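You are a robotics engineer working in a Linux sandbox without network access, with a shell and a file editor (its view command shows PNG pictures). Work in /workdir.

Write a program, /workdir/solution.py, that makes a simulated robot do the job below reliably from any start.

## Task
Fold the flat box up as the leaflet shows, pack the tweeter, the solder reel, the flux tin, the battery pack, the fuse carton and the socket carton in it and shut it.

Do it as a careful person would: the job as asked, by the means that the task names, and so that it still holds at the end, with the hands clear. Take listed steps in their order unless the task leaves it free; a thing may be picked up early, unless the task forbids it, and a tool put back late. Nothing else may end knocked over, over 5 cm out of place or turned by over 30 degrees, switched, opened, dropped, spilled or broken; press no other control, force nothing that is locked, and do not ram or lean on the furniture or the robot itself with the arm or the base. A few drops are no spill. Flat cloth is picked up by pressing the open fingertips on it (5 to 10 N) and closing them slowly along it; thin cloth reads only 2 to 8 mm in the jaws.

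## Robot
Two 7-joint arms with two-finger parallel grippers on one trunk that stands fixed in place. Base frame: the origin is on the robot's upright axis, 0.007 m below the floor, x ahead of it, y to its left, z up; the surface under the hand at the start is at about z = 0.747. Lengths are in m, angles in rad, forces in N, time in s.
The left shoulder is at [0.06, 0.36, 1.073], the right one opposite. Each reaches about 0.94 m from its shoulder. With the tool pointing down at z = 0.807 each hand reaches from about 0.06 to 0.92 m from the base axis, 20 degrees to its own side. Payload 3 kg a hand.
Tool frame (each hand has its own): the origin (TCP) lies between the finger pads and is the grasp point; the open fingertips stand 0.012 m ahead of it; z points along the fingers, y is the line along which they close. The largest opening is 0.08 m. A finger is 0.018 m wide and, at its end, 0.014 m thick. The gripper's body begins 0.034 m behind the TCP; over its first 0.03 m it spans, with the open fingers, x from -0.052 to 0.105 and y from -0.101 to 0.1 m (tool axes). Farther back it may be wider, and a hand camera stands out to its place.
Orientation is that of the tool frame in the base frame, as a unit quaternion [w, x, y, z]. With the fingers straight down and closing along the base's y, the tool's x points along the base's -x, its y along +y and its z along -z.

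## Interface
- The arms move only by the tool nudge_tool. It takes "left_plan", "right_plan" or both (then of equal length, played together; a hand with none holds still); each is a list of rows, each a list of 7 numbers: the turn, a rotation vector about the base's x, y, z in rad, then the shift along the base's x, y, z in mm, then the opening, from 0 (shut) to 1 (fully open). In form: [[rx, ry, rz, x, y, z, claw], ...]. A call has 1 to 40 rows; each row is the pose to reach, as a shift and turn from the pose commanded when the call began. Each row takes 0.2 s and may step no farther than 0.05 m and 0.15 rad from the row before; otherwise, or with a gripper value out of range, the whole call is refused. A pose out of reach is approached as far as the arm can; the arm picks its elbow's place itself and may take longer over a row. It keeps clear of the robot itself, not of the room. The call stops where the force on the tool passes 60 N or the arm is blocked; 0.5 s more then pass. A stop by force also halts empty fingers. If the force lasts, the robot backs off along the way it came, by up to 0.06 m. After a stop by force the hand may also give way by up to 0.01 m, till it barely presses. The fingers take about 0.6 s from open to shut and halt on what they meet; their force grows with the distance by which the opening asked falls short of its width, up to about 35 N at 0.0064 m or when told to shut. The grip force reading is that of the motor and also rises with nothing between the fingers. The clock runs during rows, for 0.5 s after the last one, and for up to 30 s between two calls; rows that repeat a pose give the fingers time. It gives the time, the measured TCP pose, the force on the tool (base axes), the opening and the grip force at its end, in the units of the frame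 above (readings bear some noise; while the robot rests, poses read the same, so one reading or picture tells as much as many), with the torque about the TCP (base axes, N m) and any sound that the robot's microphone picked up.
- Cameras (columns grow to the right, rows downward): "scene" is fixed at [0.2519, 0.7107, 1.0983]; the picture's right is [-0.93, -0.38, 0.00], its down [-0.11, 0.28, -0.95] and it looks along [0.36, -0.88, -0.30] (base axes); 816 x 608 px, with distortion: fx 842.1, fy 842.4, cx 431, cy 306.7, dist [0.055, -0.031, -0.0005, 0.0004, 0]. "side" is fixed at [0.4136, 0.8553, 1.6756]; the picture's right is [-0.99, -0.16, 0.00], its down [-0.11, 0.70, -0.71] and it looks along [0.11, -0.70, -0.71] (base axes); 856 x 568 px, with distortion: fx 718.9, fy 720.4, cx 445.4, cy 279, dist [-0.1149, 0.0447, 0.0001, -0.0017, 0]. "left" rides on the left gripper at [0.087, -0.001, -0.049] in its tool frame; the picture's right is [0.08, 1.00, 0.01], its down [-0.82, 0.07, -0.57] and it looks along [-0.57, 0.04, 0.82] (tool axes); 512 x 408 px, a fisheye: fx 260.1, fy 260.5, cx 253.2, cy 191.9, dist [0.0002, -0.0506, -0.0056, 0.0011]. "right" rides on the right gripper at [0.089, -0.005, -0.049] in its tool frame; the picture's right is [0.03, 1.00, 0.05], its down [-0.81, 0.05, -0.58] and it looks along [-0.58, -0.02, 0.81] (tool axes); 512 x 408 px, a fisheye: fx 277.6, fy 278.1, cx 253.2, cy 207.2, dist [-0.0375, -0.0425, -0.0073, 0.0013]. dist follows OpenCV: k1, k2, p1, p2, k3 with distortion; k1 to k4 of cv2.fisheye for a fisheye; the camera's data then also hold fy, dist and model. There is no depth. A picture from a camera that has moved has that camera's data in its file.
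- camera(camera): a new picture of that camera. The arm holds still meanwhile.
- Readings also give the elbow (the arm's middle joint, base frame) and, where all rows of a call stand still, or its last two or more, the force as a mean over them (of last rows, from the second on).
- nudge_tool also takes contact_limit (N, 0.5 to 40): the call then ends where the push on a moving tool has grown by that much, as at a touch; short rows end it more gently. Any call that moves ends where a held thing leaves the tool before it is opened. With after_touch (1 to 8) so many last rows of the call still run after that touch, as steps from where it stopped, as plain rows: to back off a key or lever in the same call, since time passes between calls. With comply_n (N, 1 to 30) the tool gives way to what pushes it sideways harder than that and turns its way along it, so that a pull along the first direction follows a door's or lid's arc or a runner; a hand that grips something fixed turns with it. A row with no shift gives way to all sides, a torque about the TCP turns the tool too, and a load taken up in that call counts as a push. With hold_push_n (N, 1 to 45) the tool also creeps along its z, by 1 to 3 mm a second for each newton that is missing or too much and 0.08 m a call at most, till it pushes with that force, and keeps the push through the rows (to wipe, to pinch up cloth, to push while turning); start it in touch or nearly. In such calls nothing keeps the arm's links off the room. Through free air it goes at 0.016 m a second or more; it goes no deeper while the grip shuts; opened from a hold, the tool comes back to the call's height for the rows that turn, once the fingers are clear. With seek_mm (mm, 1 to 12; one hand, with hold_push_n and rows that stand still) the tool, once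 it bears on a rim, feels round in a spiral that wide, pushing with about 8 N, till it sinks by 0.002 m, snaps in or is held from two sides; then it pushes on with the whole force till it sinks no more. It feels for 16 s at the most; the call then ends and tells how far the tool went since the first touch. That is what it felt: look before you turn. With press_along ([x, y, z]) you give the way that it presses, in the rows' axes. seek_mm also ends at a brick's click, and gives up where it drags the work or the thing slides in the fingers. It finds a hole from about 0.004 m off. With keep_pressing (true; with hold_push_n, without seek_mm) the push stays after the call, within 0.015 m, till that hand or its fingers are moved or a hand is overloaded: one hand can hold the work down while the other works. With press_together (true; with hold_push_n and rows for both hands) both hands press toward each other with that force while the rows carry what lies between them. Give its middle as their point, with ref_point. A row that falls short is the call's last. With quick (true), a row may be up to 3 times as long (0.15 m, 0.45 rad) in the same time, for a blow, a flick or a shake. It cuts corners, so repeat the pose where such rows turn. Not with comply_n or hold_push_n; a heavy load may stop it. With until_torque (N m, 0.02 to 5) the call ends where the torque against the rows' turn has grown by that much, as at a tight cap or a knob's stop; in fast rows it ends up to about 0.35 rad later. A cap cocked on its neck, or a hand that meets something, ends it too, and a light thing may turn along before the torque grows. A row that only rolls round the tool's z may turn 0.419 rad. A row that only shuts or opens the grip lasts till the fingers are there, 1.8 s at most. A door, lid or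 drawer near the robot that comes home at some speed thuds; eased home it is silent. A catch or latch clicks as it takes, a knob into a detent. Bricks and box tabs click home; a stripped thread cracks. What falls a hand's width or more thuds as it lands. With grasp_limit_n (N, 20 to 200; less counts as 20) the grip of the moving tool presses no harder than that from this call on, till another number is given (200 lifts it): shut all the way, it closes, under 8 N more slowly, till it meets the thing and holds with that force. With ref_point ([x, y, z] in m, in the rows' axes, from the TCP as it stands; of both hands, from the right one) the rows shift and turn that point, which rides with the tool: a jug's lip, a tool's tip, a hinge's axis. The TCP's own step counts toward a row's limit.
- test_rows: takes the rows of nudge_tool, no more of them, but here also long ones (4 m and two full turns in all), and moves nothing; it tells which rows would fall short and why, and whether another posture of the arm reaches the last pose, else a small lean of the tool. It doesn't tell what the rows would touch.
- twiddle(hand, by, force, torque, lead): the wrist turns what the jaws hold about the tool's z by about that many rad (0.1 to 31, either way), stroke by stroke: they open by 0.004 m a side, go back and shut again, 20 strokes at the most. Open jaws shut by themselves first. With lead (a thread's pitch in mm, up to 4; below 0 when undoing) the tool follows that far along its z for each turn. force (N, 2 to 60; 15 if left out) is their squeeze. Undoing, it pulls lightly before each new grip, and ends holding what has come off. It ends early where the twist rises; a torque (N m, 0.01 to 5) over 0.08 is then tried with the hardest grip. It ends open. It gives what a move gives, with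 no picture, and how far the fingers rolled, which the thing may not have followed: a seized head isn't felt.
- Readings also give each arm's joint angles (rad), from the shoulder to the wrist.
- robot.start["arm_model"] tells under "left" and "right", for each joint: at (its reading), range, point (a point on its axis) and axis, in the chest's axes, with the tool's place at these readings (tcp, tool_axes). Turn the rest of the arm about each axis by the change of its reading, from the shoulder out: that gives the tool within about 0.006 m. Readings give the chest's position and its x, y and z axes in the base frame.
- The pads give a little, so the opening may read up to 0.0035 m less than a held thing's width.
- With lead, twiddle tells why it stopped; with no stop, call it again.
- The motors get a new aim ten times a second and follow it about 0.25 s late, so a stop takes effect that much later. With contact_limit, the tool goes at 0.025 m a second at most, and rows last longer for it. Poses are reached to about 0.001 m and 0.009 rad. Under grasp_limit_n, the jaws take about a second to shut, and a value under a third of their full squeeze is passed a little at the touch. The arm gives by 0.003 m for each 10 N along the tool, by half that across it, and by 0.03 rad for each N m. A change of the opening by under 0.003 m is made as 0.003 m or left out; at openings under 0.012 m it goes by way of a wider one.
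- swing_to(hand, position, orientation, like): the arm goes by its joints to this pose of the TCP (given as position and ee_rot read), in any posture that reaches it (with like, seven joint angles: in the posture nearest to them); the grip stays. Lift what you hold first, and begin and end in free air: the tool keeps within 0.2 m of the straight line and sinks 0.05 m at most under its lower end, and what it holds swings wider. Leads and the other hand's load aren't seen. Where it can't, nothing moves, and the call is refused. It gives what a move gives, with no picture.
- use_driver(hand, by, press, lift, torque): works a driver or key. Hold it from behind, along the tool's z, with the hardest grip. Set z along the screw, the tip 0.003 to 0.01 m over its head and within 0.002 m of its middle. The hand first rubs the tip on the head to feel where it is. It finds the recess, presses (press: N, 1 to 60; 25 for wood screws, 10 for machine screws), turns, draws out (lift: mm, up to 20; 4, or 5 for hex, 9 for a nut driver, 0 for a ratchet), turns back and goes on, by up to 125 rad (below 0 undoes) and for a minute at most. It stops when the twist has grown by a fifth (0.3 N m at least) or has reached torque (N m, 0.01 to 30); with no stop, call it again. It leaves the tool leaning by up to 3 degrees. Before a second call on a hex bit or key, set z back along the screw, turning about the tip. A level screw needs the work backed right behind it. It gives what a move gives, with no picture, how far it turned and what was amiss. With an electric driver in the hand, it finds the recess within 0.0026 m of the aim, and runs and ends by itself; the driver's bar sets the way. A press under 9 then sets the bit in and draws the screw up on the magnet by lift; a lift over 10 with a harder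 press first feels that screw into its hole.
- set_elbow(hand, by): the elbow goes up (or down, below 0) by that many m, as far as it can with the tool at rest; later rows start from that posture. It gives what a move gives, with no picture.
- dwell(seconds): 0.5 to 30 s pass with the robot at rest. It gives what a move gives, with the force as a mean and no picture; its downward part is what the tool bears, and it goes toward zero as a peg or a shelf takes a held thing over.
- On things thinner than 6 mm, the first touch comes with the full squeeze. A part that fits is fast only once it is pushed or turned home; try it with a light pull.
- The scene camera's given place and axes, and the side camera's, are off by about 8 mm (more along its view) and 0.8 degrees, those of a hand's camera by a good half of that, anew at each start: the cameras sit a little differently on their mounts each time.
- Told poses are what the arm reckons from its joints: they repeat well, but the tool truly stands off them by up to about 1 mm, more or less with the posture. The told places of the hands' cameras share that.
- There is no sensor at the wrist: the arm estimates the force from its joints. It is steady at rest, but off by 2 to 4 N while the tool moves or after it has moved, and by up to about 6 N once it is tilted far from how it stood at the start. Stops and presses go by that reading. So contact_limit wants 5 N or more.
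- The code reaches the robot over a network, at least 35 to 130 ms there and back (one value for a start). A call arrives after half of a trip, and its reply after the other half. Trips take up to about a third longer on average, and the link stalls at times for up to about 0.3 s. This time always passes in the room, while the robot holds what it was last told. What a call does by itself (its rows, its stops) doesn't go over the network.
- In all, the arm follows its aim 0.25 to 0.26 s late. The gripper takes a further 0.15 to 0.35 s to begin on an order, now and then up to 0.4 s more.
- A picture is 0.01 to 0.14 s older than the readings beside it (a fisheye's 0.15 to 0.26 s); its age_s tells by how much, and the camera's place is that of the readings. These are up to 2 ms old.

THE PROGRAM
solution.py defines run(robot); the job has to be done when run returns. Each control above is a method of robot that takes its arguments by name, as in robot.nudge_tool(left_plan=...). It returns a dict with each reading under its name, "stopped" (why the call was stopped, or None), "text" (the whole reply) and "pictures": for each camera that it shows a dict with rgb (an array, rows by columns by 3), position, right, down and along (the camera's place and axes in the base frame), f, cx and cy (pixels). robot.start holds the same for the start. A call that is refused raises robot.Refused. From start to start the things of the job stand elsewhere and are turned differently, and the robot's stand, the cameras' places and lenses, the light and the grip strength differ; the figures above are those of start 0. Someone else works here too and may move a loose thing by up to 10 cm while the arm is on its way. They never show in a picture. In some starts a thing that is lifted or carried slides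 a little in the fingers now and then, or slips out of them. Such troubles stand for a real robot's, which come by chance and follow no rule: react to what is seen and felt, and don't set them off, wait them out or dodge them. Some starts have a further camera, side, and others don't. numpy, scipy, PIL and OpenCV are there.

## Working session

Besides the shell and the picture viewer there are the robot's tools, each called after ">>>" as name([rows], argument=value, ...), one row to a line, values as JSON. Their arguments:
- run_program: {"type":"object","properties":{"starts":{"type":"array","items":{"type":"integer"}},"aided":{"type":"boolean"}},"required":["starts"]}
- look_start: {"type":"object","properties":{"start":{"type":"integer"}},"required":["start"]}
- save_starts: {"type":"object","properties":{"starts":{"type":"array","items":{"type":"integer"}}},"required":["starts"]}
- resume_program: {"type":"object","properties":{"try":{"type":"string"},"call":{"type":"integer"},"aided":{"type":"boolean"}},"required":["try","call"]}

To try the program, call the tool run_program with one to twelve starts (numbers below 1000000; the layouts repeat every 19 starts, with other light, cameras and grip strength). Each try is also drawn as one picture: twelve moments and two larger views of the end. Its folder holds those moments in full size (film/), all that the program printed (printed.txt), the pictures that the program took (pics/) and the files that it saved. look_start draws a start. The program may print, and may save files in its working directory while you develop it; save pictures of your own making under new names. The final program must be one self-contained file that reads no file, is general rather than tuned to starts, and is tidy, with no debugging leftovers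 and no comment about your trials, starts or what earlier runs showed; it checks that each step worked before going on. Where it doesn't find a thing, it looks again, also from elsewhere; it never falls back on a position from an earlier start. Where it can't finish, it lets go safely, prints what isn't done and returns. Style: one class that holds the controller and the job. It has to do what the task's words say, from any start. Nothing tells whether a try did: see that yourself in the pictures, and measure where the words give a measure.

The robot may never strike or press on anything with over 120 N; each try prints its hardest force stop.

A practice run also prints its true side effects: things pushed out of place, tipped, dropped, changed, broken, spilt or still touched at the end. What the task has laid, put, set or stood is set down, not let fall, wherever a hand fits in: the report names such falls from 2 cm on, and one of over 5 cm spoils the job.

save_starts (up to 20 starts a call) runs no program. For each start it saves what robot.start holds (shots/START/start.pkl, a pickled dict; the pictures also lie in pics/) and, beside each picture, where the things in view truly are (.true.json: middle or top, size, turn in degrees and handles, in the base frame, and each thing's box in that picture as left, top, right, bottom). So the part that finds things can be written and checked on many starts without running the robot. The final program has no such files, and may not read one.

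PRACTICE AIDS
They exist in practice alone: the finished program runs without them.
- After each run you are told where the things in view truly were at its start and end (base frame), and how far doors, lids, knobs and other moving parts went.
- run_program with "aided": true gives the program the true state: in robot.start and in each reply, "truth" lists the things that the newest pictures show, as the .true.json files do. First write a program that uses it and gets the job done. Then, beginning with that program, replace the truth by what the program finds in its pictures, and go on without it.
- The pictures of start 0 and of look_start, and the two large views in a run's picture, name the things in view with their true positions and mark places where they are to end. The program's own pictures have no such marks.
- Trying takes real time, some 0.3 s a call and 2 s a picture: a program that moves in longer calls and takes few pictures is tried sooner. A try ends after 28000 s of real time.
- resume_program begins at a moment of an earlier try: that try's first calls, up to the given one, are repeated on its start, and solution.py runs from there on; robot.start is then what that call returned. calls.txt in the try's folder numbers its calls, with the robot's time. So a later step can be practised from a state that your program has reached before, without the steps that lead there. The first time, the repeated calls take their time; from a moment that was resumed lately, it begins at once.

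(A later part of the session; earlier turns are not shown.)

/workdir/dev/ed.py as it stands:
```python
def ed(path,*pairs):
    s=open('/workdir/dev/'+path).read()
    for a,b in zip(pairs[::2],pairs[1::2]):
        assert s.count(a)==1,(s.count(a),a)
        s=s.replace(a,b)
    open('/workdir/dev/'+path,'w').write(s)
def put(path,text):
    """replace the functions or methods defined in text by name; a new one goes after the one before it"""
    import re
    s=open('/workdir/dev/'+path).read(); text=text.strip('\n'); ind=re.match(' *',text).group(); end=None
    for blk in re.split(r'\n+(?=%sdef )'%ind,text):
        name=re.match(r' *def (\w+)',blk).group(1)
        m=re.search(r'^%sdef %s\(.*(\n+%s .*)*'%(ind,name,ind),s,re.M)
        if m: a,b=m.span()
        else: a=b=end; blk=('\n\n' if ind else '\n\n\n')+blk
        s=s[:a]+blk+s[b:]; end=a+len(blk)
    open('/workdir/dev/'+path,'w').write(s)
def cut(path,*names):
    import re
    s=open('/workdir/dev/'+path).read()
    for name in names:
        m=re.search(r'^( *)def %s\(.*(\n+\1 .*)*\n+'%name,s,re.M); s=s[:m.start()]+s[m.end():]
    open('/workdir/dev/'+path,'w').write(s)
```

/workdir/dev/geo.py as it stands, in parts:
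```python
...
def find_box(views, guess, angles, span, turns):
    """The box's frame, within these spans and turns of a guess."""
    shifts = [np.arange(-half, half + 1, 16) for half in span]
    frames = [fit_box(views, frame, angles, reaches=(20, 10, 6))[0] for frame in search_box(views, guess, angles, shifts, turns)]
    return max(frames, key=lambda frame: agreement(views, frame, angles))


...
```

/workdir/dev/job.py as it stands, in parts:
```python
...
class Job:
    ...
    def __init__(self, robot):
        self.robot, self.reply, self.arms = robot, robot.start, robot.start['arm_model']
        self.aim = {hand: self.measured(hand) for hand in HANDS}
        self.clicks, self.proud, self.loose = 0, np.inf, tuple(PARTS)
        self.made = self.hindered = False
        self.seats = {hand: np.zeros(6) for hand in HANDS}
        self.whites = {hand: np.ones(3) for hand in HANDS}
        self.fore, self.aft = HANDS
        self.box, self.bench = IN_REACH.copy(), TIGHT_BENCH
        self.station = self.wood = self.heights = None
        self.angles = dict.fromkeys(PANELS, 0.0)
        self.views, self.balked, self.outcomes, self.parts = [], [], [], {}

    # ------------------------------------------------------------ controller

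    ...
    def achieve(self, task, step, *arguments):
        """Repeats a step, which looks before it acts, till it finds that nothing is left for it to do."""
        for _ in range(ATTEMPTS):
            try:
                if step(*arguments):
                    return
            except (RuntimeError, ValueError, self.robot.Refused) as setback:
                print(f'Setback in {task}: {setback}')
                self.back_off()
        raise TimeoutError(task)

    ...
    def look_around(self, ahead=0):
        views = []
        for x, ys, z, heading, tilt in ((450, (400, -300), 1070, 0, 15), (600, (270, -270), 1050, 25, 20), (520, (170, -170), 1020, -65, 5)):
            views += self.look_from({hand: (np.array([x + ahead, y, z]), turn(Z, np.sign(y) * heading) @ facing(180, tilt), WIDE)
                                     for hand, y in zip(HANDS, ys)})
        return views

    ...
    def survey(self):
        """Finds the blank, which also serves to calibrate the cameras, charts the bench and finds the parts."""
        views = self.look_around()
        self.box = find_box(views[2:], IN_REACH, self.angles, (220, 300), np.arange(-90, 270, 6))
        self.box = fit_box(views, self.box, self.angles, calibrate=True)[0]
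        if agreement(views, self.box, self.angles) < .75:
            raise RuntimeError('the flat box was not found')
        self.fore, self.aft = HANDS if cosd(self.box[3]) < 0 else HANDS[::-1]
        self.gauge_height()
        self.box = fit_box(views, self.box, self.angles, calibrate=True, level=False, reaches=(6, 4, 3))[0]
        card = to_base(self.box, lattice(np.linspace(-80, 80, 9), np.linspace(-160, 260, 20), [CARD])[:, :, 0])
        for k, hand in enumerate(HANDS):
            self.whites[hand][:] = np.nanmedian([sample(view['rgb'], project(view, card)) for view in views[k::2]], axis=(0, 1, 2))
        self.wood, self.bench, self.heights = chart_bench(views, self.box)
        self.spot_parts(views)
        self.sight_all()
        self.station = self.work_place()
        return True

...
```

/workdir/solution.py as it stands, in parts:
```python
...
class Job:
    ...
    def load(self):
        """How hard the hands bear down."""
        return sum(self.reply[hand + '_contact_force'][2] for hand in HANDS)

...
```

View /workdir/runs/148_start93/film.png

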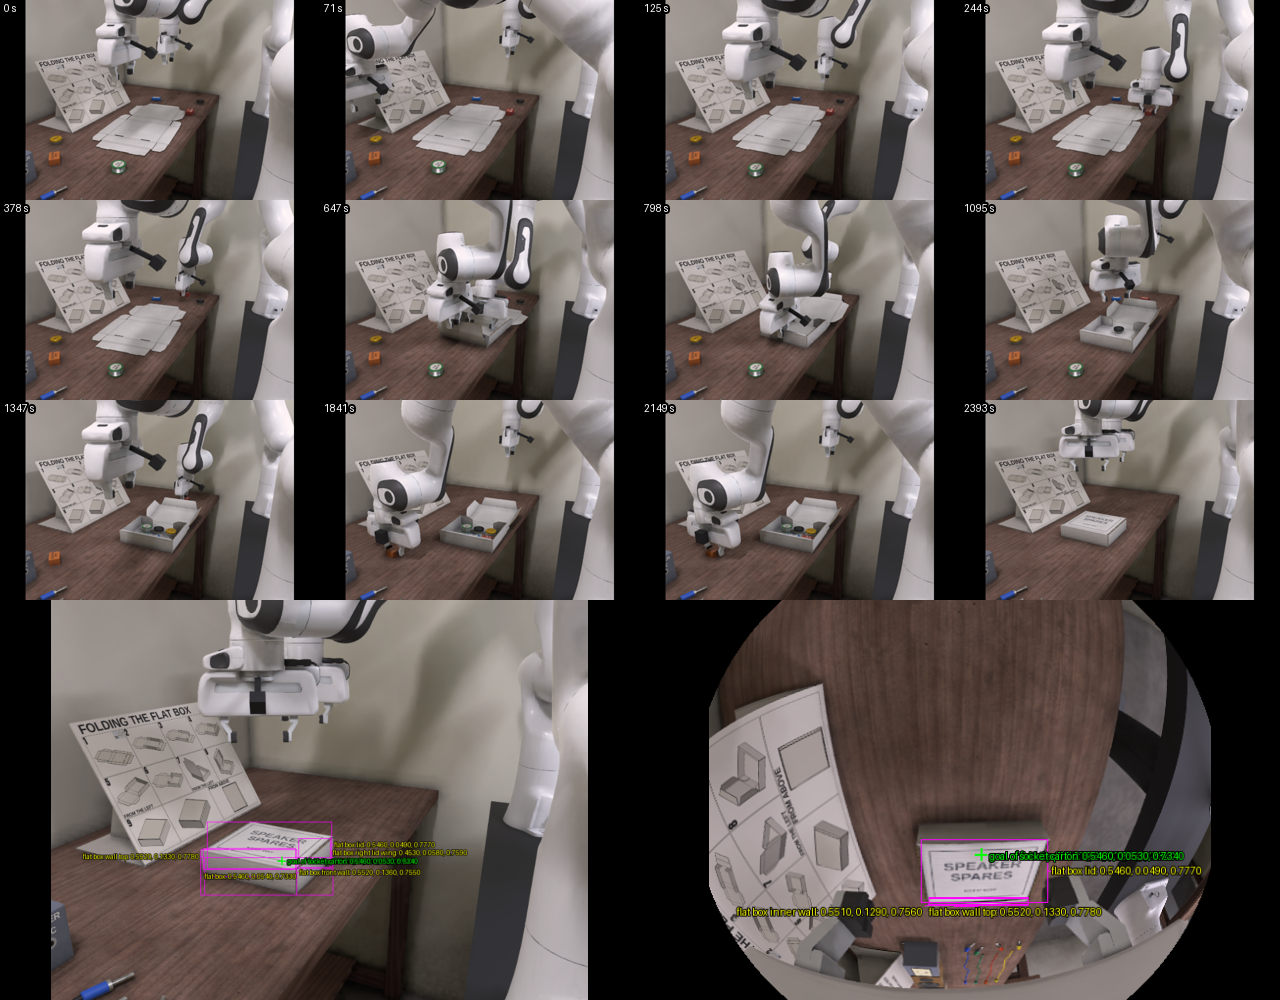

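```bash
cd /workdir/dev; cat ../runs/{132,134,135,145,148}_*/printed.txt | grep -v '^\[' | sed -E 's/in row [0-9]+ //; s/; the commanded.*//; s/ \(the readings.*//; s/at [0-9]+ N//; s/the (tweeter|solder reel|flux tin|battery pack|fuse carton|socket carton)/PART/g' | cut -c1-130 | sort | uniq -c | sort -rn; for r in 90 92 95; do n=$(grep -m1 "passed its limit" ../runs/148_start$r/rep.txt | awk '{print $2}'); ./F 148_start$r $((n+8)) $((n+32)) | grep -E " re6|pin" | cut -c1-160; echo; done; grep -E "raise_edge" ../runs/148_start94/log.txt | cut -c1-150 | head -12
```

```text
     13 Setback in shutting the lid: the box is not where it was
      8 shutting the lid
      6 Setback in shutting the lid: the box was not found
      6 Setback in packing PART: PART was missed
      6 Carrying PART: stopped (right hand): the held thing left the tool
      5 Carrying PART: stopped (left hand): the held thing left the tool
      4 Setback in packing PART: PART was not found
      4 Setback in moving the box within reach: the front wall was missed
      4 Carrying PART: stopped (left hand): the force on the tool changed by as much as was asked
      3 Setback in packing PART: the carton was missed
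      3 Setback in moving the box within reach: the box is not where it was
      3 Setback in moving PART aside: PART was missed
      3 Setback in folding the far side: stopped (left hand): the force on the tool passed its limit 
      3 Carrying PART: stopped (right hand): the force on the tool changed by as much as was asked
      2 Setback in shutting the lid: stopped (left hand): the force on the tool passed its limit 
      2 Setback in folding the near side: stopped (right hand): the force on the tool passed its limit 
      2 Setback in folding the flap: it found no way there; nothing moved
      1 packing PART
      1 moving the box within reach
      1 Setback in shutting the lid: stopped (right hand): the force on the tool passed its limit 
      1 Setback in shutting the lid: out of reach
      1 Setback in setting the sides upright: out of reach
      1 Setback in packing PART: stopped (left hand): the held thing left the tool
      1 Setback in packing PART: stopped (left hand): the force on the tool passed its limit 
      1 Setback in moving the box within reach: stopped (right hand): the force on the tool passed its limit 
      1 Setback in moving the box within reach: stopped (right hand): the force on the tool changed by as much as was asked
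      1 Setback in moving PART aside: the carton was missed
      1 Setback in moving PART aside: stopped (left hand): the force on the tool changed by as much as was asked
      1 Setback in folding the near side: out of reach
      1 Setback in folding the far wing: it found no way there; nothing moved
370 pin:644 l[99 -12 5] f[7 -3 20] g79 b[1 1 1] y1
371 pin:647 l[99 -12 4] f[11 -4 30] g79 b[1 1 1] y1
375 re679 l[99 -11 4] f[11 -3 28] g79 r[-164 32 4] f[-4 2 2] g21 b[1 1 1] s-=6
376 re681 l[99 -11 4] f[13 -2 30] g79 r[-161 39 4] f[-11 4 1] g21 b[3 3 1] y-1 s-=12
377 re681 l[99 -11 5] f[13 -3 29] g79 r[-161 39 3] f[-8 5 -2] g21 b[3 3 1] y-1 s-=18
378 re681 l[99 -11 5] f[12 -3 30] g79 r[-160 39 4] f[-7 5 2] g21 b[3 3 1] y-1 s-=24
379 re686 l[99 -11 5] f[12 -3 29] g79 r[-145 32 26] f[-2 2 -2] g22 b[3 3 1] y-1 s-=57

156 pin:644 l[97 -11 6] f[1 -5 16] b[-1 2 1]
157 pin:647 l[97 -11 5] f[5 -6 30] b[-1 2 1]
161 re679 l[97 -10 5] f[7 -6 32] g79 r[-166 33 5] f[-14 4 1] g21 b[-1 4 1] y-1 s-=5
162 re681 l[98 -10 5] f[11 -4 32] g79 r[-162 38 4] f[-13 6 -1] g21 b[1 4 1] y-2 s-=11
163 re681 l[98 -10 5] f[12 -4 32] g79 r[-161 38 4] f[-13 4 0] g21 b[2 4 1] y-2 s-=18
164 re681 l[98 -10 5] f[11 -3 32] g79 r[-161 38 4] f[-11 5 -1] g21 b[2 5 1] y-2 s-=23
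165 re686 l[97 -10 5] f[9 -4 32] g79 r[-145 31 26] f[-4 1 -4] g22 b[0 4 1] y-1 s-=59

168 pin:644 l[99 -12 5] f[8 0 20] g79 b[0 1 1]
169 pin:647 l[98 -12 5] f[12 -1 30] g79 b[0 1 1]
173 re679 l[98 -12 5] f[11 -3 30] g79 r[-164 30 5] f[-8 -1 -3] g21 b[0 2 1] s-=6
174 re681 l[99 -11 5] f[12 -2 30] g79 r[-161 37 5] f[-14 5 -2] g20 b[1 3 1] y-1 s-=12
175 re681 l[99 -11 5] f[12 -2 31] g79 r[-160 37 5] f[-11 4 -2] g20 b[1 3 1] y-1 s-=19
176 re681 l[99 -11 5] f[12 -1 31] g79 r[-159 37 4] f[-6 5 -3] g21 b[1 3 1] y-1 s-=24
177 re686 l[99 -11 5] f[11 -1 29] g79 r[-145 31 27] f[-4 1 -5] g21 b[1 3 1] y-1 s-=56

301 543s raise_edge:679 l[164 -29 1] f[ 8 -3 1] g21 r[-102 12 6] f[ 0 3 25] g80 b[-2 -0 1] y0 s+=2
302 547s raise_edge:681 l[159 -34 1] f[ 7 -2 -1] g21 r[-105 13 6] f[-6 3 26] g79 b[-7 0 1] y-1 s+=8
303 551s raise_edge:681 l[157 -33 0] f[ 9 -3 -1] g21 r[-105 13 6] f[-7 2 25] g79 b[-7 0 1] y-1 s+=13
304 555s raise_edge:681 l[154 -33 1] f[ 8 -3 -1] g21 r[-106 13 6] f[-10 0 23] g79 b[-9 1 1] y-2 s+=19
305 558s raise_edge:686 l[146 -28 26] f[ 2 -0 -2] g22 r[-106 13 6] f[-9 1 25] g79 b[-9 1 1] y-2 s+=45
328 596s raise_edge:679 l[ 98 -11 5] f[ 9 -6 31] g79 r[-164 30 3] f[-10 0 -1] g21 b[1 1 1] y-1 s-=3
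329 600s raise_edge:681 l[ 99 -11 5] f[11 -4 30] g79 r[-161 37 3] f[-12 5 -2] g21 b[3 3 1] y-2 s-=9
330 604s raise_edge:681 l[ 99 -11 5] f[11 -4 31] g79 r[-160 36 2] f[-10 5 -1] g21 b[3 3 1] y-2 s-=15
331 608s raise_edge:681 l[ 99 -11 5] f[10 -3 30] g79 r[-159 36 2] f[-7 4 -1] g21 b[3 3 1] y-2 s-=20
332 611s raise_edge:686 l[ 99 -11 5] f[ 9 -4 30] g79 r[-145 30 26] f[-5 -0 -4] g21 b[2 3 1] y-2 s-=54
424 772s raise_edge:679 l[ 0 -198 2] f[-2 -8 1] g21 r[-1 61 5] f[ 3 2 23] g80 b[-0 3 1] y-1
425 776s raise_edge:681 l[ 5 -198 2] f[ 0 -5 1] g21 r[-2 61 5] f[ 3 4 24] g80 b[-1 4 1] y-1 fr=3
```

```bash
cd /workdir/dev; python - <<'E'
import json,glob,collections
S=collections.defaultdict(set)
for f in glob.glob('/workdir/shots/*/pics/*.true.json'):
    d=json.load(open(f)); d=d if isinstance(d,list) else d.get('things',d)
    for t in d:
        if t['name'] in('flat box','flat box lid','tweeter','fuse carton','socket carton'): S[t['name']].add(tuple(t.get('size',())))
for k,v in S.items(): print(k,len(v),sorted(v)[0],sorted(v)[-1])
E
cat build.py; sed -n 1,460p ../solution.py
```

```text
flat box 1 (0.193, 0.163, 0.003) (0.193, 0.163, 0.003)
tweeter 15 (0.039, 0.039, 0.02) (0.045, 0.045, 0.021)
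fuse carton 13 (0.043, 0.028, 0.018) (0.05, 0.032, 0.018)
socket carton 19 (0.045, 0.03, 0.021) (0.052, 0.035, 0.019)
flat box lid 1 () ()
g=open('/workdir/dev/geo.py').read(); j=open('/workdir/dev/job.py').read().replace('from geo import *\n','')
open('/workdir/solution.py','w').write('"""Folds a flat mailer box as its leaflet shows, packs six parts in it and shuts it."""\n'+g.rstrip()+'\n'+j.rstrip()+'\n\n\ndef run(robot):\n    Job(robot).run()\n')
"""Folds a flat mailer box as its leaflet shows, packs six parts in it and shuts it."""
from contextlib import suppress
from itertools import product

import cv2
import numpy as np
from scipy import ndimage
from scipy.optimize import least_squares, linear_sum_assignment
from scipy.spatial.transform import Rotation

X, Y, Z = np.eye(3)
HANDS = ('left', 'right')


# ---------------------------------------------------------------- geometry

def sind(a):
    return np.sin(np.radians(a))


def cosd(a):
    return np.cos(np.radians(a))


def unit(v):
    return v / (np.linalg.norm(v, axis=-1, keepdims=True) + 1e-9)


def apart(a, b):
    """The distance between places, seen from above."""
    return np.linalg.norm(a[..., :2] - b[..., :2], axis=-1)


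def turn(axis, degrees=1.0):
    return cv2.Rodrigues(np.asarray(axis, float) * np.radians(degrees))[0]


def axes_of(frame):
    """A frame is (x, y, z, yaw). It is mirrored where need be, so that its x always points to the robot."""
    return turn(Z, frame[3]) * [1 if cosd(frame[3]) < 0 else -1, 1, 1]


def to_base(frame, points):
    return np.asarray(points, float) @ axes_of(frame).T + frame[:3]


def to_frame(frame, points):
    return (np.asarray(points, float) - frame[:3]) @ axes_of(frame)


def lattice(*axes):
    return np.stack(np.meshgrid(*axes, indexing='ij'), -1)


# ---------------------------------------------------------------- the box

def cutting_plan():
    """Each panel's parent and outline in the flat blank; its crease joins the first and last corner."""
    def band(*half):
        return np.array([*half, *[(-x, y) for x, y in half[::-1]]])

    plan = {'floor': (None, band((96.5, -81.5), (96.5, 81.5))),
            'front': ('floor', band((97.5, -81.5), (97.5, -126.5))),
            'top': ('front', band((94, -126.5), (94, -133.6))),
            'inner': ('top', band((94, -133.6), (92, -177), (70, -177), (70, -179.5), (37, -179.5), (37, -177))),
            'back': ('floor', band((96.5, 81.5), (96.5, 126.5))),
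            'lid': ('back', band((93, 126.5), (93, 279.6))),
            'flap': ('lid', band((88.5, 279.6), (76.5, 319)))}
    for s, tag in ((1, '+'), (-1, '-')):
        for name, parent, corners in (
                ('side', 'floor', [(96.5, -78.4), (142, -78.4), (142, 78.4), (96.5, 78.4)]),
                ('front ear', 'side' + tag, [(99.5, -78.4), (99.5, -137.5), (129.5, -137.5), (140.5, -117), (140.5, -78.4)]),
                ('back ear', 'side' + tag, [(99.5, 78.4), (99.5, 132), (129.5, 132), (140.5, 112), (140.5, 78.4)]),
                ('wing', 'lid', [(92, 133), (106, 140), (118, 152), (126, 165), (130, 177), (130, 261.5), (92, 275)])):
            plan[name + tag] = (parent, np.array(corners) * [s, 1])
    return plan


PANELS = cutting_plan()
CARD = 3.0


def edge_marks(corners, spacing=6.0):
    """Points along a panel's outline, in its middle plane, with their outward directions."""
    sense = np.sign(cv2.contourArea(np.float32(corners), oriented=True))
    points, outward = [], []
    for a, b in zip(corners, np.roll(corners, -1, 0)):
        n = int(np.ceil(np.linalg.norm(b - a) / spacing))
        points += [[*(a + (b - a) * (k + .5) / n), CARD / 2] for k in range(n)]
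        outward += [sense * np.cross([*unit(b - a), 0], Z)] * n
    return np.array(points), np.array(outward)


MARKS = {name: edge_marks(corners) for name, (_, corners) in PANELS.items()}
OWNER = np.concatenate([[name] * len(points) for name, (points, _) in MARKS.items()])
CREASES = {name: (np.array([*c[0], CARD / 2]), np.sign(cv2.contourArea(np.float32(c), oriented=True))
                  * np.array([*unit(c[0] - c[-1]), 0])) for name, (_, c) in PANELS.items()}


def folded(angles):
    """The edge marks of the box with these crease angles: places, outward directions, face normals."""
    placed, marks = {None: (np.eye(3), np.zeros(3))}, []
    for name, (parent, _) in PANELS.items():
        R, t = placed[parent]
        pivot, axis = CREASES[name]
        fold = turn(axis, angles.get(name, 0))
        R, t = placed[name] = R @ fold, t + R @ (pivot - fold @ pivot)
        points, outward = MARKS[name]
        marks.append([points @ R.T + t, outward @ R.T, np.tile(R[:, 2], (len(points), 1))])
    return np.concatenate(marks, axis=1)


# ---------------------------------------------------------------- pictures

def eye(view):
    """The camera's place and axes, corrected for how it sits on its bracket."""
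    return view['at'] + view['axes'] @ view['seat'][:3], view['axes'] @ turn(view['seat'][3:])


def project(view, points):
    at, axes = eye(view)
    x, y, z = np.moveaxis((points - at) @ axes, -1, 0)
    r = np.hypot(x, y) + 1e-9
    angle = np.minimum(np.arctan2(r, z), 1.2)
    scale = angle * np.polyval([*view['dist'][::-1], 1], angle ** 2) / r
    return np.stack([x * scale * view['f'] + view['cx'], y * scale * view['fy'] + view['cy']], -1)


def sample(image, pixels):
    pixels = np.float32(pixels)
    return cv2.remap(image, pixels[..., 0], pixels[..., 1], cv2.INTER_LINEAR, borderValue=(np.nan,) * 4)


def make_view(picture, tcp, tool, gap, seat):
    """A hand camera's picture, blanked outside the lens and where the hand itself shows."""
    view = {key: picture[key] for key in ('f', 'fy', 'cx', 'cy', 'dist')}
    view.update(at=np.array(picture['position']) * 1000, seat=seat,
                axes=Rotation.from_matrix(np.column_stack([picture[k] for k in ('right', 'down', 'along')])).as_matrix())
    rgb = cv2.GaussianBlur(np.float32(picture['rgb']), (0, 0), .7)
    clear = np.zeros(rgb.shape[:2], np.uint8)
    cv2.circle(clear, (round(view['cx']), round(view['cy'])), round(.47 * rgb.shape[1]), 1, -1)
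    for s in (1, -1):
        for ys, zs in (((gap / 2 - 6, gap / 2 + 21), (-12, 20)), ((gap / 2 - 6, gap / 2 + 36), (-34, -4)), ((0, 110), (-45, -27))):
            corners = lattice([-10, 14], s * np.linspace(*ys, 4), zs).reshape(-1, 3) @ tool.T + tcp
            cv2.fillConvexPoly(clear, cv2.convexHull(np.int32(project(view, corners))), 0)
    rgb[clear == 0] = np.nan
    view.update(rgb=rgb, grey=rgb.mean(2))
    return view


def outline(view, frame, angles, whole=False):
    """The marks on the box's silhouette: their numbers, face offsets, pixels and outward pixel directions."""
    points, outward, normal = folded(angles)
    squareness = (unit(to_frame(frame, eye(view)[0]) - points) * normal).sum(1)
    offset = np.sign(squareness)[:, None] * CARD / 2
    points = points + normal * offset
    pixels, ahead, out = project(view, to_base(frame, [points, points + np.cross(normal, outward), points + outward]))
    across = unit((ahead - pixels)[:, ::-1] * [1, -1])
    across *= np.sign((across * (out - pixels)).sum(1))[:, None]
    drawn = pixels - pixels.min(0) + 8
    covered = np.zeros(np.int32(drawn.max(0) + 9)[::-1], np.float32)
    for name in PANELS:
        cv2.fillPoly(covered, [np.int32(np.round(drawn[OWNER == name]))], 1)
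    beyond = sample(covered, drawn[:, None] + across[:, None] * np.array([[2.5], [5]]))
    seen = sample(view['grey'], pixels[:, None] + across[:, None] * np.array([[-4], [4]]))
    keep = np.flatnonzero((beyond.max(1) < .5) & (whole | np.isfinite(seen).all(1)) & (abs(squareness) > .15))
    return keep, offset[keep], pixels[keep], across[keep]


def find_edges(view, pixels, across, reach):
    """Along each direction, the offset of the best step from light to dark, and whether there is one."""
    steps = np.arange(-reach - 1, reach + 1.1, .25)
    line = sample(view['grey'], pixels[:, None] + across[:, None] * steps[:, None])
    drop = cv2.GaussianBlur(np.nan_to_num(line[:, :-8] - line[:, 8:]), (7, 1), 0)
    best = (drop * (1 - .4 * (steps[4:-4] / reach) ** 2)).argmax(1)
    rows = np.arange(len(best))
    return steps[best + 4], (drop[rows, best] > .08 * line[rows, best]) & (abs(steps[best + 4]) < reach)


def search_box(views, frame, angles, shifts, turns):
    """The few frames, among these shifts and turns, whose silhouette is lightest inside and darkest outside."""
    points, outward, _ = folded(angles)
    shifts = lattice(*shifts, [0]).reshape(-1, 1, 3)
    score = np.zeros((len(turns), len(shifts)))
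    for view in views:
        keep = outline(view, frame, angles, whole=True)[0][::7]
        for i, by in enumerate(turns):
            inside, outside = (sample(view['grey'], project(view, shifts + to_base(frame + [0, 0, 0, by], marks)))
                               for marks in points[keep] + np.multiply.outer([-10, 10], outward[keep]))
            score[i] += np.nansum(np.clip(np.log((inside + 4) / (outside + 4)), -.3, .5), axis=1)
    return [frame + [*shifts[score[i].argmax(), 0], turns[i]] for i in np.argsort(-score.max(1))[:6]]


def fit_box(views, frame, angles, loose=(), calibrate=False, level=True, reaches=(16, 8, 4, 3)):
    """Fits the frame and the loose creases to the pictures; with calibrate, also the height and the cameras' seats."""
    seats = list({id(view['seat']): view['seat'] for view in views}.values()) if calibrate else []
    prior = np.concatenate([frame, [angles[name] for name in loose], np.zeros(6 * len(seats))])
    spread = np.concatenate([[30, 30, 20 if calibrate and level else .01, 10], [10] * len(loose), [3, 3, 5, .35, .35, .35] * len(seats)])
    state = np.concatenate([prior[:4 + len(loose)], *seats])

    def unpack(values):
        for seat, part in zip(seats, values[4 + len(loose):].reshape(-1, 6)):
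            seat[:] = part
        return values[:4], {**angles, **dict(zip(loose, values[4:]))}

    def misfit(values):
        now, bends = unpack(values)
        points, _, normal = folded(bends)
        errors = [((project(view, to_base(now, points[keep] + normal[keep] * offset)) - goal) * across).sum(1)
                  for view, keep, offset, goal, across in matches]
        errors = np.concatenate([[], *errors]) / (reach / 6)
        return np.concatenate([np.sign(errors) * np.sqrt(np.log1p(errors ** 2)), 2 * (values - prior) / spread])

    for reach in reaches:
        matches = []
        for view in views:
            keep, offset, pixels, across = outline(view, *unpack(state))
            if len(keep):
                shift, ok = find_edges(view, pixels, across, reach)
                matches.append((view, keep[ok], offset[ok], (pixels + across * shift[:, None])[ok], across[ok]))
        state = least_squares(misfit, state, x_scale='jac', ftol=1e-3, max_nfev=12).x
    return unpack(state)


def support(views, frame, angles):
    """For each mark on the box's silhouette, 1 where it lies on an edge in its picture, else -1."""
    hits = []
    for view in views:
        keep, _, pixels, across = outline(view, frame, angles)
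        if len(keep):
            hits += list(find_edges(view, pixels, across, 2)[1])
    return np.where(hits, 1, -1)


def agreement(views, frame, angles):
    marks = support(views, frame, angles)
    return np.sum(marks > 0) / max(len(marks), 40)


def ear_angle(view, frame, angles, name):
    """An ear that is folded in stands within the box's silhouette, but its cut top edge shows as a brown line."""
    def brownness(angle):
        points, outward, normal = folded({**angles, name: angle})[:, OWNER == name]
        lines = to_base(frame, points + np.multiply.outer([0, -4.5, 4.5], normal))[:, outward[:, 2] > .7]
        tint = np.log(sample(view['rgb'], project(view, lines)) + 1) @ [1, 0, -1]
        return np.nan_to_num(tint[0] - tint[1:].mean(0)).mean()

    best = max(range(40, 125, 2), key=brownness)
    return best if brownness(best) > .05 else 0


def find_box(views, guess, angles, span, turns):
    """The box's frame, within these spans and turns of a guess."""
    shifts = [np.arange(-half, half + 1, 16) for half in span]
    frames = [fit_box(views, frame, angles, reaches=(20, 10, 6))[0] for frame in search_box(views, guess, angles, shifts, turns)]
    return max(frames, key=lambda frame: agreement(views, frame, angles))


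# ---------------------------------------------------------------- the bench and the parts

CELL = 4.0
TALL = 400
RING = np.array([[cosd(a), sind(a), 0] for a in range(0, 360, 15)])
CELLS = lattice(np.arange(200, 1060, CELL), np.arange(-800, 720, CELL), [0.0])[:, :, 0]

# hue (None for black), usual size, whether round, share of the height (from the top) that has the hue
PARTS = {'tweeter': (None, (42, 42, 19), True, .3),
         'solder reel': (133, (42, 42, 20), True, 1),
         'flux tin': (48, (41, 41, 18), True, .3),
         'battery pack': (221, (52, 30, 16), False, 1),
         'fuse carton': (0, (47, 30, 18), False, .8),
         'socket carton': (23, (48, 32, 20), False, .8)}


def morph(image, operation, cells):
    return cv2.morphologyEx(np.float32(image), operation, cv2.getStructuringElement(cv2.MORPH_ELLIPSE, (cells, cells)))


def colours(view, points):
    """The colours at these points, as shares of the card's white."""
    return np.float32(sample(view['rgb'], project(view, points)) / view['white'])


def against(rgb, wood):
    """How much lighter than the wood these colours are, and how their tint differs (logarithms)."""
    ratio = np.log((rgb + .02) / (wood + .02))
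    return ratio.mean(-1), ratio - ratio.mean(-1, keepdims=True)


def unlike(rgb, wood):
    """Over 1 for colours that the wood does not take on, even in a shadow."""
    light, tint = against(rgb, wood)
    return np.nan_to_num(np.hypot(np.maximum(light / .3, -light / .7), np.linalg.norm(tint, axis=-1) / .13))


def likeness(rgb, hue, wood):
    """How strongly each pixel shows a part's colour."""
    if hue is None:
        light, tint = against(rgb, wood)
        dark = np.clip(.1 - light - np.maximum(tint @ [1, 0, -1], -.4), 0, 1.2) / 2
        return np.nan_to_num(dark * np.clip(2 - np.ptp(rgb, axis=-1) / .12, 0, 1))
    h, s, v = cv2.split(cv2.cvtColor(np.nan_to_num(rgb), cv2.COLOR_RGB2HSV))
    floor, width, gain = (np.ptp(wood), 22, 1) if hue < 90 else (.03, 45, 2)
    return gain * np.maximum(s * v - floor, 0) * np.exp(-(((h - hue + 180) % 360 - 180) / width) ** 2)


def score_parts(views, wood, height):
    """For each part and cell, how much a patch of that part's colour and size shows there, white print included."""
    total, weights = 0, .01
    for view in views:
        top = colours(view, CELLS + [0, 0, height + 17])
        nearness = 300 / np.linalg.norm(CELLS + [0, 0, height] - view['at'], axis=2)
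        weight = morph(np.isfinite(top[..., 0]), cv2.MORPH_ERODE, 13) * nearness ** 4
        white = np.nan_to_num(np.maximum(top[..., 2] - wood[2] - .05, 0))
        patches = []
        for hue, _, disc, _ in PARTS.values():
            patch = likeness(top, hue, wood)
            if hue is not None:
                patch = np.minimum(morph(patch, cv2.MORPH_DILATE, 9), patch + 2 * white)
            patch = morph(patch, cv2.MORPH_CLOSE, 5)
            patches.append(cv2.GaussianBlur(morph(patch, cv2.MORPH_OPEN, 7) - morph(patch, cv2.MORPH_OPEN, 19), (0, 0), 2.5))
        total, weights = total + weight * np.array(patches), weights + weight
    return np.float32(total / weights)


def find_parts(views, wood, allowed, height):
    """Where the parts are, of those that show."""
    scores = score_parts(views, wood, height)
    best = scores.max(0)
    rows, cols = np.nonzero((best == morph(best, cv2.MORPH_DILATE, 13)) & (best > .06) & allowed)
    table = scores[:, rows, cols]
    return {list(PARTS)[i]: CELLS[rows[j], cols[j]] + [0, 0, height]
            for i, j in zip(*linear_sum_assignment(-table)) if table[i, j] > .06}


def fit_silhouette(hull, slant, size, disc):
    """Fits a disc or a block of about this size, seen at a slant, to an outline: misfit, middle, yaw and scale."""
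    angles, yaws = np.arange(0, 360, 6), np.arange(90, 270, 2)[:, None]
    ways = np.column_stack([cosd(angles), sind(angles)])
    extent = (hull @ ways.T).max(0)
    middle = 2 * extent @ ways / len(ways)
    extent = extent - ways @ middle - size[2] / 2 * abs(ways @ slant)
    radius = size[0] / 2 if disc else 2
    models = radius + (size[0] / 2 - radius) * abs(cosd(angles - yaws)) + (size[1] / 2 - radius) * abs(sind(angles - yaws))
    scales = np.clip(models @ extent / (models ** 2).sum(1), .88, 1.14)
    misfits = np.sqrt(np.mean((extent - scales[:, None] * models) ** 2, axis=1))
    best = misfits.argmin()
    return misfits[best], middle, yaws[best, 0], scales[best]


def patches(like, dark):
    """The strength of each peak and the patch round it. Dark ones are cut at several levels, and rid of narrow shadows."""
    peaks, count = ndimage.label((like == ndimage.maximum_filter(like, 41)) & (like > (.3 if dark else .15)))
    for number, cut in product(range(1, count + 1), (.5, .65, .8) if dark else (.3,)):
        peak = like[peaks == number][0]
        labels = ndimage.label(cv2.morphologyEx(np.uint8(like > cut * peak), cv2.MORPH_CLOSE, np.ones((5, 5))))[0]
        patch = labels == labels[peaks == number][0]
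        labels, pieces = ndimage.label(morph(ndimage.binary_fill_holes(patch), cv2.MORPH_OPEN, 33) if dark else patch)
        yield from ((peak, labels == piece + 1) for piece in range(pieces))


def bare_discs(view, near, span):
    """The places of plain grey discs with a rim all round: the metal bottoms of parts that lie upside down."""
    top = np.nan_to_num(colours(view, lattice(*[np.arange(-span, span)] * 2, [0])[:, :, 0] + near))
    circles = cv2.HoughCircles(np.uint8(255 * top[..., 2].clip(0, 1)), cv2.HOUGH_GRADIENT_ALT, 1, 20, None, 200, .8, 14, 23)
    for y, x, radius in [] if circles is None else circles[0]:
        place = near + [x - span, y - span, 0]
        core, inside, outside = colours(view, place + np.multiply.outer([11, radius - 2.5, radius + 2.5], RING))
        if core.std() < .05 and core.mean() > .45 and np.percentile(abs(outside / inside - 1).max(1), 15) > .06:
            yield place[:2]


def fit_part(view, name, near, wood, others, span):
    """The frame and the size, as it lies, of a part that shows near this place and not at the others' places; or None."""
    hue, (length, width, height), disc, share = PARTS[name]
    faces = [((length, width, height), disc, share), ((length, height * (share if disc else 1), width), False, 1 - disc * .7),
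             ((width, height, length), False, 1 - disc * .7)]
    middle = near[:3] + height / 2 * Z
    top = colours(view, lattice(*[np.arange(-span, span)] * 2, [0])[:, :, 0] + middle)
    like = cv2.GaussianBlur(likeness(top, hue, wood), (0, 0), .8)
    whole = cv2.erode(np.uint8(np.isfinite(top[..., 0])), None, iterations=2, borderValue=0)
    fits = [(0, place, 180, np.array(faces[0][0], float)) for place in bare_discs(view, near[:3] + height * Z, span) if share < .5]
    for peak, patch in patches(cv2.morphologyEx(like, cv2.MORPH_TOPHAT, np.ones((61, 61))), hue is None):
        hull = cv2.convexHull(np.argwhere(patch))[:, 0] - span + middle[:2]
        slant = (hull.mean(0) - view['at'][:2]) / (view['at'][2] - middle[2])
        for k, (size, round_face, shown) in enumerate(faces):
            misfit, place, yaw, scale = fit_silhouette(hull, slant * shown, size, round_face)
            place -= slant * (size[2] * (1 - shown / 2) - height / 2) * (not disc or round_face)
            if misfit < 2.5 and whole[patch].all():
                fits.append((misfit + .4 * (k > 0) - 2 * peak, place, yaw, scale * np.maximum(size, height)))
    for _, place, yaw, size in sorted(fits, key=lambda fit: fit[0] + apart(fit[1], near) / 100):
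        if all(apart(place, other) > 22 for other in others):
            return np.r_[place, near[2], yaw], size


def find_rim(tops, through, heading, offsets, turns, half):
    """The straight line of strongest colour change near a given one: a point on it and its inward heading."""
    def strength(offset, by):
        inward = turn(Z, heading + by)
        line = through + inward[:, 0] * offset + np.outer(np.arange(-half, half, 8), inward[:, 1])
        cells = (line + np.multiply.outer([6, -6], inward[:, :1].T) - CELLS[0, 0])[..., 1::-1] / CELL
        light, tint = against(*np.concatenate([sample(top, cells) for top in tops], axis=1))
        steps = np.column_stack([light, 4 * tint])[np.isfinite(light)]
        return np.linalg.norm(np.median(steps, axis=0)) if len(steps) > 40 else 0

    offset, by = max(lattice(offsets, turns).reshape(-1, 2), key=lambda line: strength(*line))
    return through + turn(Z, heading + by)[:, 0] * offset, heading + by


def smooth_wood(top, where):
    """The colour that bare wood would have in each cell of this picture."""
    x, y, _ = np.moveaxis(CELLS / 1000, -1, 0)
    where = where & np.isfinite(top[..., 0])
    x, y = np.clip(x, x[where].min(), x[where].max()), np.clip(y, y[where].min(), y[where].max())
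    terms, logs = np.stack([x ** 0, x, y, x * x, x * y, y * y], -1), np.log(top + .02)
    fit = np.median(logs[where], axis=0)
    for _ in range(4):
        error = np.linalg.norm(logs - fit, axis=2)
        near = where & (error <= np.percentile(error[where], 75))
        fit = terms @ np.linalg.lstsq(terms[near], logs[near], rcond=None)[0]
    return np.exp(fit) - .02


def chart_bench(views, frame):
    """The wood's colour, the bench's frame at its front right corner, and how high things may stand on each cell."""
    blank = np.zeros(CELLS.shape[:2], np.uint8)
    marks = (to_base(frame, folded({})[0]) - CELLS[0, 0])[:, 1::-1] / CELL
    for name in PANELS:
        cv2.fillPoly(blank, [np.int32(np.round(marks[OWNER == name]))], 1)
    blank = morph(blank, cv2.MORPH_DILATE, 7) > 0
    tops = [np.where(blank[..., None], np.nan, colours(view, CELLS + [0, 0, frame[2]])) for view in views]

    front, heading = find_rim(tops, 255 * X, 0, np.arange(0, frame[0] - 310, 4), np.arange(-14, 15), 500)
    deep = turn(Z, heading)[:, 0]
    end, _ = find_rim(tops, front + 220 * deep, heading + 90, np.arange(-780, -430, 4), [0], 200)
    bench = np.array([*(end - 220 * deep)[:2], frame[2], heading + 180])
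    ahead, beyond, _ = np.moveaxis(to_frame(bench, CELLS), -1, 0)

    open_bench = (ahead < -8) & (beyond < -8) & ~blank
    wood = np.nanmedian(np.array(tops)[:, open_bench & (ahead > -380)], axis=(0, 1))
    even = [top / smooth_wood(top, open_bench & (ahead > -400)) * wood for top in tops]
    top = np.ma.median(np.ma.masked_invalid(even), axis=0).filled(np.nan)
    taken = open_bench & (unlike(top, wood) > 1)
    distance, nearest = ndimage.distance_transform_edt(np.isnan(top[..., 0]) & open_bench, return_indices=True)
    suspect = taken[tuple(nearest)] & (distance < 10)
    bulky = morph(morph(suspect, cv2.MORPH_CLOSE, 3), cv2.MORPH_OPEN, 19)
    bulky = morph(morph(bulky, cv2.MORPH_DILATE, 11) * suspect, cv2.MORPH_CLOSE, 15)
    heights = np.where((bulky > 0) | (beyond > 0), TALL, 16 * ndimage.binary_opening(taken, np.ones((2, 2))))
    return wood, bench, heights


# ---------------------------------------------------------------- poses of a hand
# A pose is (the place between the fingertips, the tool's axes, the opening).

TIP, WRIST = 12, 220  # from the fingertips to the TCP and to the wrist
FINGER = 13.5  # from a finger's pad to its back
NARROW, WIDE = 22, 80
SHOULDERS = {'left': np.array([60, 360, 0]), 'right': np.array([60, -360, 0])}
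ELBOW_Y = {'left': 480, 'right': -340}
```

```bash
cd /workdir/dev; python - <<'E'
from ed import *
ed('geo.py',"from itertools import product","from itertools import cycle, product")
ed('job.py',"""        views = self.look_around()
        self.box = find_box(views[2:]""","""        views = self.look_around(next(self.vantages))
        self.box = find_box(views[2:]""",
"""        self.views, self.balked, self.outcomes, self.parts = [], [], [], {}
""","""        self.views, self.balked, self.outcomes, self.parts = [], [], [], {}
        self.vantages = cycle((0, 60, 120))
""",
"except (RuntimeError, ValueError, self.robot.Refused) as setback","except (RuntimeError, ValueError, cv2.error, self.robot.Refused) as setback")
E
python build.py; python -c "
import ast;ast.parse(open('/workdir/solution.py').read());print([n%19 for n in (1010,2018,3027,4035,5044,6052,7060,8068,9076,10078,11082,12098)])"; python -m pyflakes ../solution.py 2>&1 | head; awk 'length>150' ../solution.py | wc -l; cp job.py job_ctx18b.py
```

```text
[3, 4, 6, 7, 9, 10, 11, 12, 13, 8, 5, 14]
python3.13: No module named pyflakes
0
```

>>> run_program(starts=[1010,2018,3027,4035,5044,6052,7060,8068,9076,10078,11082,12098], aided=false)

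```text
start 1010: the program ran to its end; ended at 2612 s after 1442 calls; force stops 0; side effects: none; picture: runs/149_start1010/film.png
truly, at the start (base frame, m): flat box middle [0.514, 0.082, 0.746], turned 175.0 degrees; tweeter middle [0.592, 0.393, 0.756], turned -35.0 degrees; flat box inside top [0.514, 0.08, 0.748], turned 175.0 degrees; solder reel middle [0.49, 0.442, 0.755], turned 116.0 degrees; flux tin middle [0.684, -0.208, 0.753], turned 71.0 degrees; battery pack middle [0.442, 0.356, 0.753], turned 163.0 degrees; fuse carton middle [0.537, -0.282, 0.754], turned 49.0 degrees; socket carton middle [0.517, -0.361, 0.755], turned 120.0 degrees; flat box wall top middle [0.526, 0.211, 0.746], turned to -0.0 degrees (shut 90.0, open 0.0); flat box inner wall middle [0.528, 0.237, 0.746], turned to 0.0 degrees (shut 90.0, open 0.0); flat box front wall middle [0.524, 0.186, 0.746], turned to -0.0 degrees (shut 90.0, open 0.0); flat box right front ear middle [0.405, 0.199, 0.746], turned to -0.0 degrees (shut 90.0, open 0.0); flat box left lid wing middle [0.605, -0.133, 0.746], turned to 0.0 degrees (shut 90.0, open 0.0); flat box left front ear middle [0.642, 0.177, 0.746], turned to -0.0 degrees (shut 90.0, open 0.0); flat box lid middle [0.496, -0.121, 0.746], turned to 0.0 degrees (shut 90.0, open 0.0); flat box lid flap middle [0.488, -0.215, 0.746], turned to 0.0 degrees (shut 90.0, open 0.0)
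truly, at the end (base frame, m): flat box middle [0.545, 0.055, 0.746], turned -176.0 degrees; tweeter middle [0.55, 0.01, 0.759], turned -30.0 degrees; flat box inside top [0.545, 0.053, 0.748], turned -176.0 degrees; solder reel middle [0.596, 0.018, 0.758], turned 79.0 degrees; flux tin middle [0.499, 0.01, 0.756], turned 97.0 degrees; battery pack middle [0.543, 0.074, 0.756], turned -175.0 degrees; fuse carton middle [0.485, 0.069, 0.757], turned 4.0 degrees; socket carton middle [0.6, 0.078, 0.758], turned -177.0 degrees; flat box lid middle [0.546, 0.048, 0.79], turned to 93.6 degrees (shut 90.0, open 0.0); flat box wall top middle [0.54, 0.133, 0.792], turned to 83.9 degrees (shut 90.0, open 0.0); flat box lid flap middle [0.541, 0.125, 0.771], turned to 86.0 degrees (shut 90.0, open 0.0); flat box inner wall middle [0.54, 0.129, 0.77], turned to 95.1 degrees (shut 90.0, open 0.0); flat box front wall middle [0.54, 0.137, 0.769], turned to 89.4 degrees (shut 90.0, open 0.0); flat box left lid wing middle [0.638, 0.057, 0.773], turned to 87.5 degrees (shut 90.0, open 0.0); flat box right lid wing middle [0.453, 0.044, 0.773], turned to 87.5 degrees (shut 90.0, open 0.0); flat box left front ear middle [0.608, 0.138, 0.769], turned to 89.6 degrees (shut 90.0, open 0.0)
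truly, parts that move: flat box wall top turns from 90 (shut) to 0 (open) degrees: -0 at the start, -0 to 98.3 on the way, 83.9 at the end; flat box inner wall turns from 90 (shut) to 0 (open) degrees: 0 at the start, 0 to 103.4 on the way, 95.1 at the end; flat box front wall turns from 90 (shut) to 0 (open) degrees: -0 at the start, -0 to 93.4 on the way, 89.4 at the end; flat box right front ear turns from 90 (shut) to 0 (open) degrees: -0 at the start, -11.3 to 139.9 on the way, 89.6 at the end; flat box left lid wing turns from 90 (shut) to 0 (open) degrees: 0 at the start, 0 to 102 on the way, 87.5 at the end; flat box left front ear turns from 90 (shut) to 0 (open) degrees: -0 at the start, -14.1 to 139.3 on the way, 89.6 at the end; flat box lid turns from 90 (shut) to 0 (open) degrees: 0 at the start, 0 to 93.6 on the way, 93.6 at the end; flat box lid flap turns from 90 (shut) to 0 (open) degrees: 0 at the start, 0 to 123.5 on the way, 86 at the end
Setback in packing the tweeter: the tweeter was missed
The box is folded, packed and shut.

start 2018: the program ran to its end; ended at 2245 s after 1196 calls; force stops 0; side effects: none; picture: runs/149_start2018/film.png
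truly, at the start (base frame, m): flat box middle [0.599, 0.006, 0.748], turned 143.0 degrees; tweeter middle [0.516, -0.364, 0.757], turned -143.0 degrees; flat box inside top [0.598, 0.005, 0.75], turned 143.0 degrees; solder reel middle [0.691, -0.284, 0.757], turned -146.0 degrees; flux tin middle [0.511, 0.28, 0.755], turned 34.0 degrees; battery pack middle [0.456, 0.167, 0.755], turned 127.0 degrees; fuse carton middle [0.423, -0.327, 0.756], turned 179.0 degrees; socket carton middle [0.8, 0.255, 0.757], turned 89.0 degrees; flat box left lid wing middle [0.561, -0.224, 0.748], turned to 0.0 degrees (shut 90.0, open 0.0); flat box left back ear middle [0.631, -0.148, 0.748], turned to 0.0 degrees (shut 90.0, open 0.0); flat box lid middle [0.476, -0.155, 0.748], turned to 0.0 degrees (shut 90.0, open 0.0); flat box right front ear middle [0.569, 0.164, 0.748], turned to -0.0 degrees (shut 90.0, open 0.0); flat box back wall middle [0.536, -0.077, 0.748], turned to -0.0 degrees (shut 90.0, open 0.0); flat box lid flap middle [0.418, -0.231, 0.748], turned to 0.0 degrees (shut 90.0, open 0.0); flat box right side middle [0.504, 0.079, 0.748], turned to 0.0 degrees (shut 90.0, open 0.0); flat box left side middle [0.694, -0.066, 0.748], turned to 0.0 degrees (shut 90.0, open 0.0)
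truly, at the end (base frame, m): flat box middle [0.566, 0.056, 0.748], turned 174.0 degrees; tweeter middle [0.563, 0.017, 0.76], turned -154.0 degrees; flat box inside top [0.566, 0.054, 0.75], turned 174.0 degrees; solder reel middle [0.61, 0.014, 0.76], turned 168.0 degrees; flux tin middle [0.513, 0.026, 0.758], turned 73.0 degrees; battery pack middle [0.567, 0.082, 0.758], turned 174.0 degrees; fuse carton middle [0.509, 0.089, 0.759], turned 173.0 degrees; socket carton middle [0.626, 0.077, 0.76], turned 173.0 degrees; flat box lid middle [0.565, 0.049, 0.792], turned to 92.7 degrees (shut 90.0, open 0.0); flat box wall top middle [0.574, 0.134, 0.793], turned to 87.1 degrees (shut 90.0, open 0.0); flat box lid flap middle [0.573, 0.126, 0.773], turned to 87.0 degrees (shut 90.0, open 0.0); flat box inner wall middle [0.574, 0.13, 0.771], turned to 92.0 degrees (shut 90.0, open 0.0); flat box front wall middle [0.575, 0.137, 0.771], turned to 89.3 degrees (shut 90.0, open 0.0); flat box left lid wing middle [0.658, 0.042, 0.775], turned to 87.5 degrees (shut 90.0, open 0.0); flat box right lid wing middle [0.473, 0.062, 0.775], turned to 87.5 degrees (shut 90.0, open 0.0); flat box left front ear middle [0.642, 0.127, 0.771], turned to 89.6 degrees (shut 90.0, open 0.0)
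truly, parts that move: flat box left lid wing turns from 90 (shut) to 0 (open) degrees: 0 at the start, 0 to 107.3 on the way, 87.5 at the end; flat box left back ear turns from 90 (shut) to 0 (open) degrees: 0 at the start, -17.1 to 157.8 on the way, 91.5 at the end; flat box lid turns from 90 (shut) to 0 (open) degrees: 0 at the start, 0 to 92.7 on the way, 92.7 at the end; flat box right front ear turns from 90 (shut) to 0 (open) degrees: -0 at the start, -22.7 to 139.8 on the way, 89.6 at the end; flat box back wall turns from 90 (shut) to 0 (open) degrees: -0 at the start, -0.1 to 90.7 on the way, 87.9 at the end; flat box lid flap turns from 90 (shut) to 0 (open) degrees: 0 at the start, 0 to 122.3 on the way, 87 at the end; flat box right side turns from 90 (shut) to 0 (open) degrees: 0 at the start, 0 to 146 on the way, 89.2 at the end; flat box left side turns from 90 (shut) to 0 (open) degrees: 0 at the start, 0 to 143.7 on the way, 89.2 at the end
The box is folded, packed and shut.

start 3027: the program ran to its end; ended at 2848 s after 1527 calls; force stops 0; side effects: none; picture: runs/149_start3027/film.png
truly, at the start (base frame, m): flat box middle [0.477, -0.091, 0.751], turned 160.0 degrees; tweeter middle [0.518, -0.49, 0.761], turned -19.0 degrees; flat box inside top [0.476, -0.092, 0.753], turned 160.0 degrees; solder reel middle [0.521, 0.14, 0.759], turned 51.0 degrees; flux tin middle [0.355, -0.452, 0.758], turned -35.0 degrees; battery pack middle [0.656, 0.144, 0.758], turned -45.0 degrees; fuse carton middle [0.471, 0.292, 0.759], turned -41.0 degrees; socket carton middle [0.631, -0.309, 0.76], turned 160.0 degrees; flat box inner wall middle [0.53, 0.055, 0.751], turned to 0.0 degrees (shut 90.0, open 0.0); flat box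 wall top middle [0.522, 0.032, 0.751], turned to -0.0 degrees (shut 90.0, open 0.0); flat box front wall middle [0.513, 0.007, 0.751], turned to -0.0 degrees (shut 90.0, open 0.0); flat box right front ear middle [0.402, 0.051, 0.751], turned to -0.0 degrees (shut 90.0, open 0.0); flat box left front ear middle [0.625, -0.032, 0.751], turned to -0.0 degrees (shut 90.0, open 0.0); flat box left lid wing middle [0.508, -0.322, 0.751], turned to 0.0 degrees (shut 90.0, open 0.0); flat box right side middle [0.365, -0.049, 0.751], turned to 0.0 degrees (shut 90.0, open 0.0); flat box left side middle [0.588, -0.132, 0.751], turned to 0.0 degrees (shut 90.0, open 0.0)
truly, at the end (base frame, m): flat box middle [0.484, 0.057, 0.751], turned 174.0 degrees; tweeter middle [0.48, 0.015, 0.764], turned 24.0 degrees; flat box inside top [0.484, 0.056, 0.753], turned 174.0 degrees; solder reel middle [0.531, 0.008, 0.762], turned 13.0 degrees; flux tin middle [0.428, 0.023, 0.761], turned 18.0 degrees; battery pack middle [0.486, 0.081, 0.761], turned -6.0 degrees; fuse carton middle [0.427, 0.085, 0.762], turned -6.0 degrees; socket carton middle [0.546, 0.069, 0.763], turned 172.0 degrees; flat box lid middle [0.484, 0.052, 0.796], turned to 90.7 degrees (shut 90.0, open 0.0); flat box wall top middle [0.493, 0.136, 0.796], turned to 86.4 degrees (shut 90.0, open 0.0); flat box lid flap middle [0.492, 0.128, 0.777], turned to 89.4 degrees (shut 90.0, open 0.0); flat box inner wall middle [0.493, 0.132, 0.774], turned to 92.7 degrees (shut 90.0, open 0.0); flat box front wall middle [0.493, 0.139, 0.774], turned to 89.3 degrees (shut 90.0, open 0.0); flat box right lid wing middle [0.392, 0.065, 0.778], turned to 87.4 degrees (shut 90.0, open 0.0); flat box left lid wing middle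 [0.576, 0.045, 0.778], turned to 87.4 degrees (shut 90.0, open 0.0); flat box right front ear middle [0.425, 0.143, 0.774], turned to 89.6 degrees (shut 90.0, open 0.0)
truly, parts that move: flat box inner wall turns from 90 (shut) to 0 (open) degrees: 0 at the start, 0 to 109.2 on the way, 92.7 at the end; flat box wall top turns from 90 (shut) to 0 (open) degrees: -0 at the start, -0 to 99 on the way, 86.4 at the end; flat box front wall turns from 90 (shut) to 0 (open) degrees: -0 at the start, -0 to 93.5 on the way, 89.3 at the end; flat box right front ear turns from 90 (shut) to 0 (open) degrees: -0 at the start, -16.7 to 141 on the way, 89.6 at the end; flat box left front ear turns from 90 (shut) to 0 (open) degrees: -0 at the start, -16.1 to 138.5 on the way, 89.6 at the end; flat box left lid wing turns from 90 (shut) to 0 (open) degrees: 0 at the start, 0 to 108.9 on the way, 87.4 at the end; flat box right side turns from 90 (shut) to 0 (open) degrees: 0 at the start, 0 to 144 on the way, 89.1 at the end; flat box left side turns from 90 (shut) to 0 (open) degrees: 0 at the start, 0 to 143.7 on the way, 89.1 at the end
Carrying the socket carton: stopped in row 6 (right hand): the force on the tool changed by as much as was asked; the commanded pose now lies on the row's line, as far along as the tool got
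The box is folded, packed and shut.

start 4035: the program ran to its end; ended at 3207 s after 1735 calls; force stops 1, the hardest at 60 N; side effects: none; picture: runs/149_start4035/film.png
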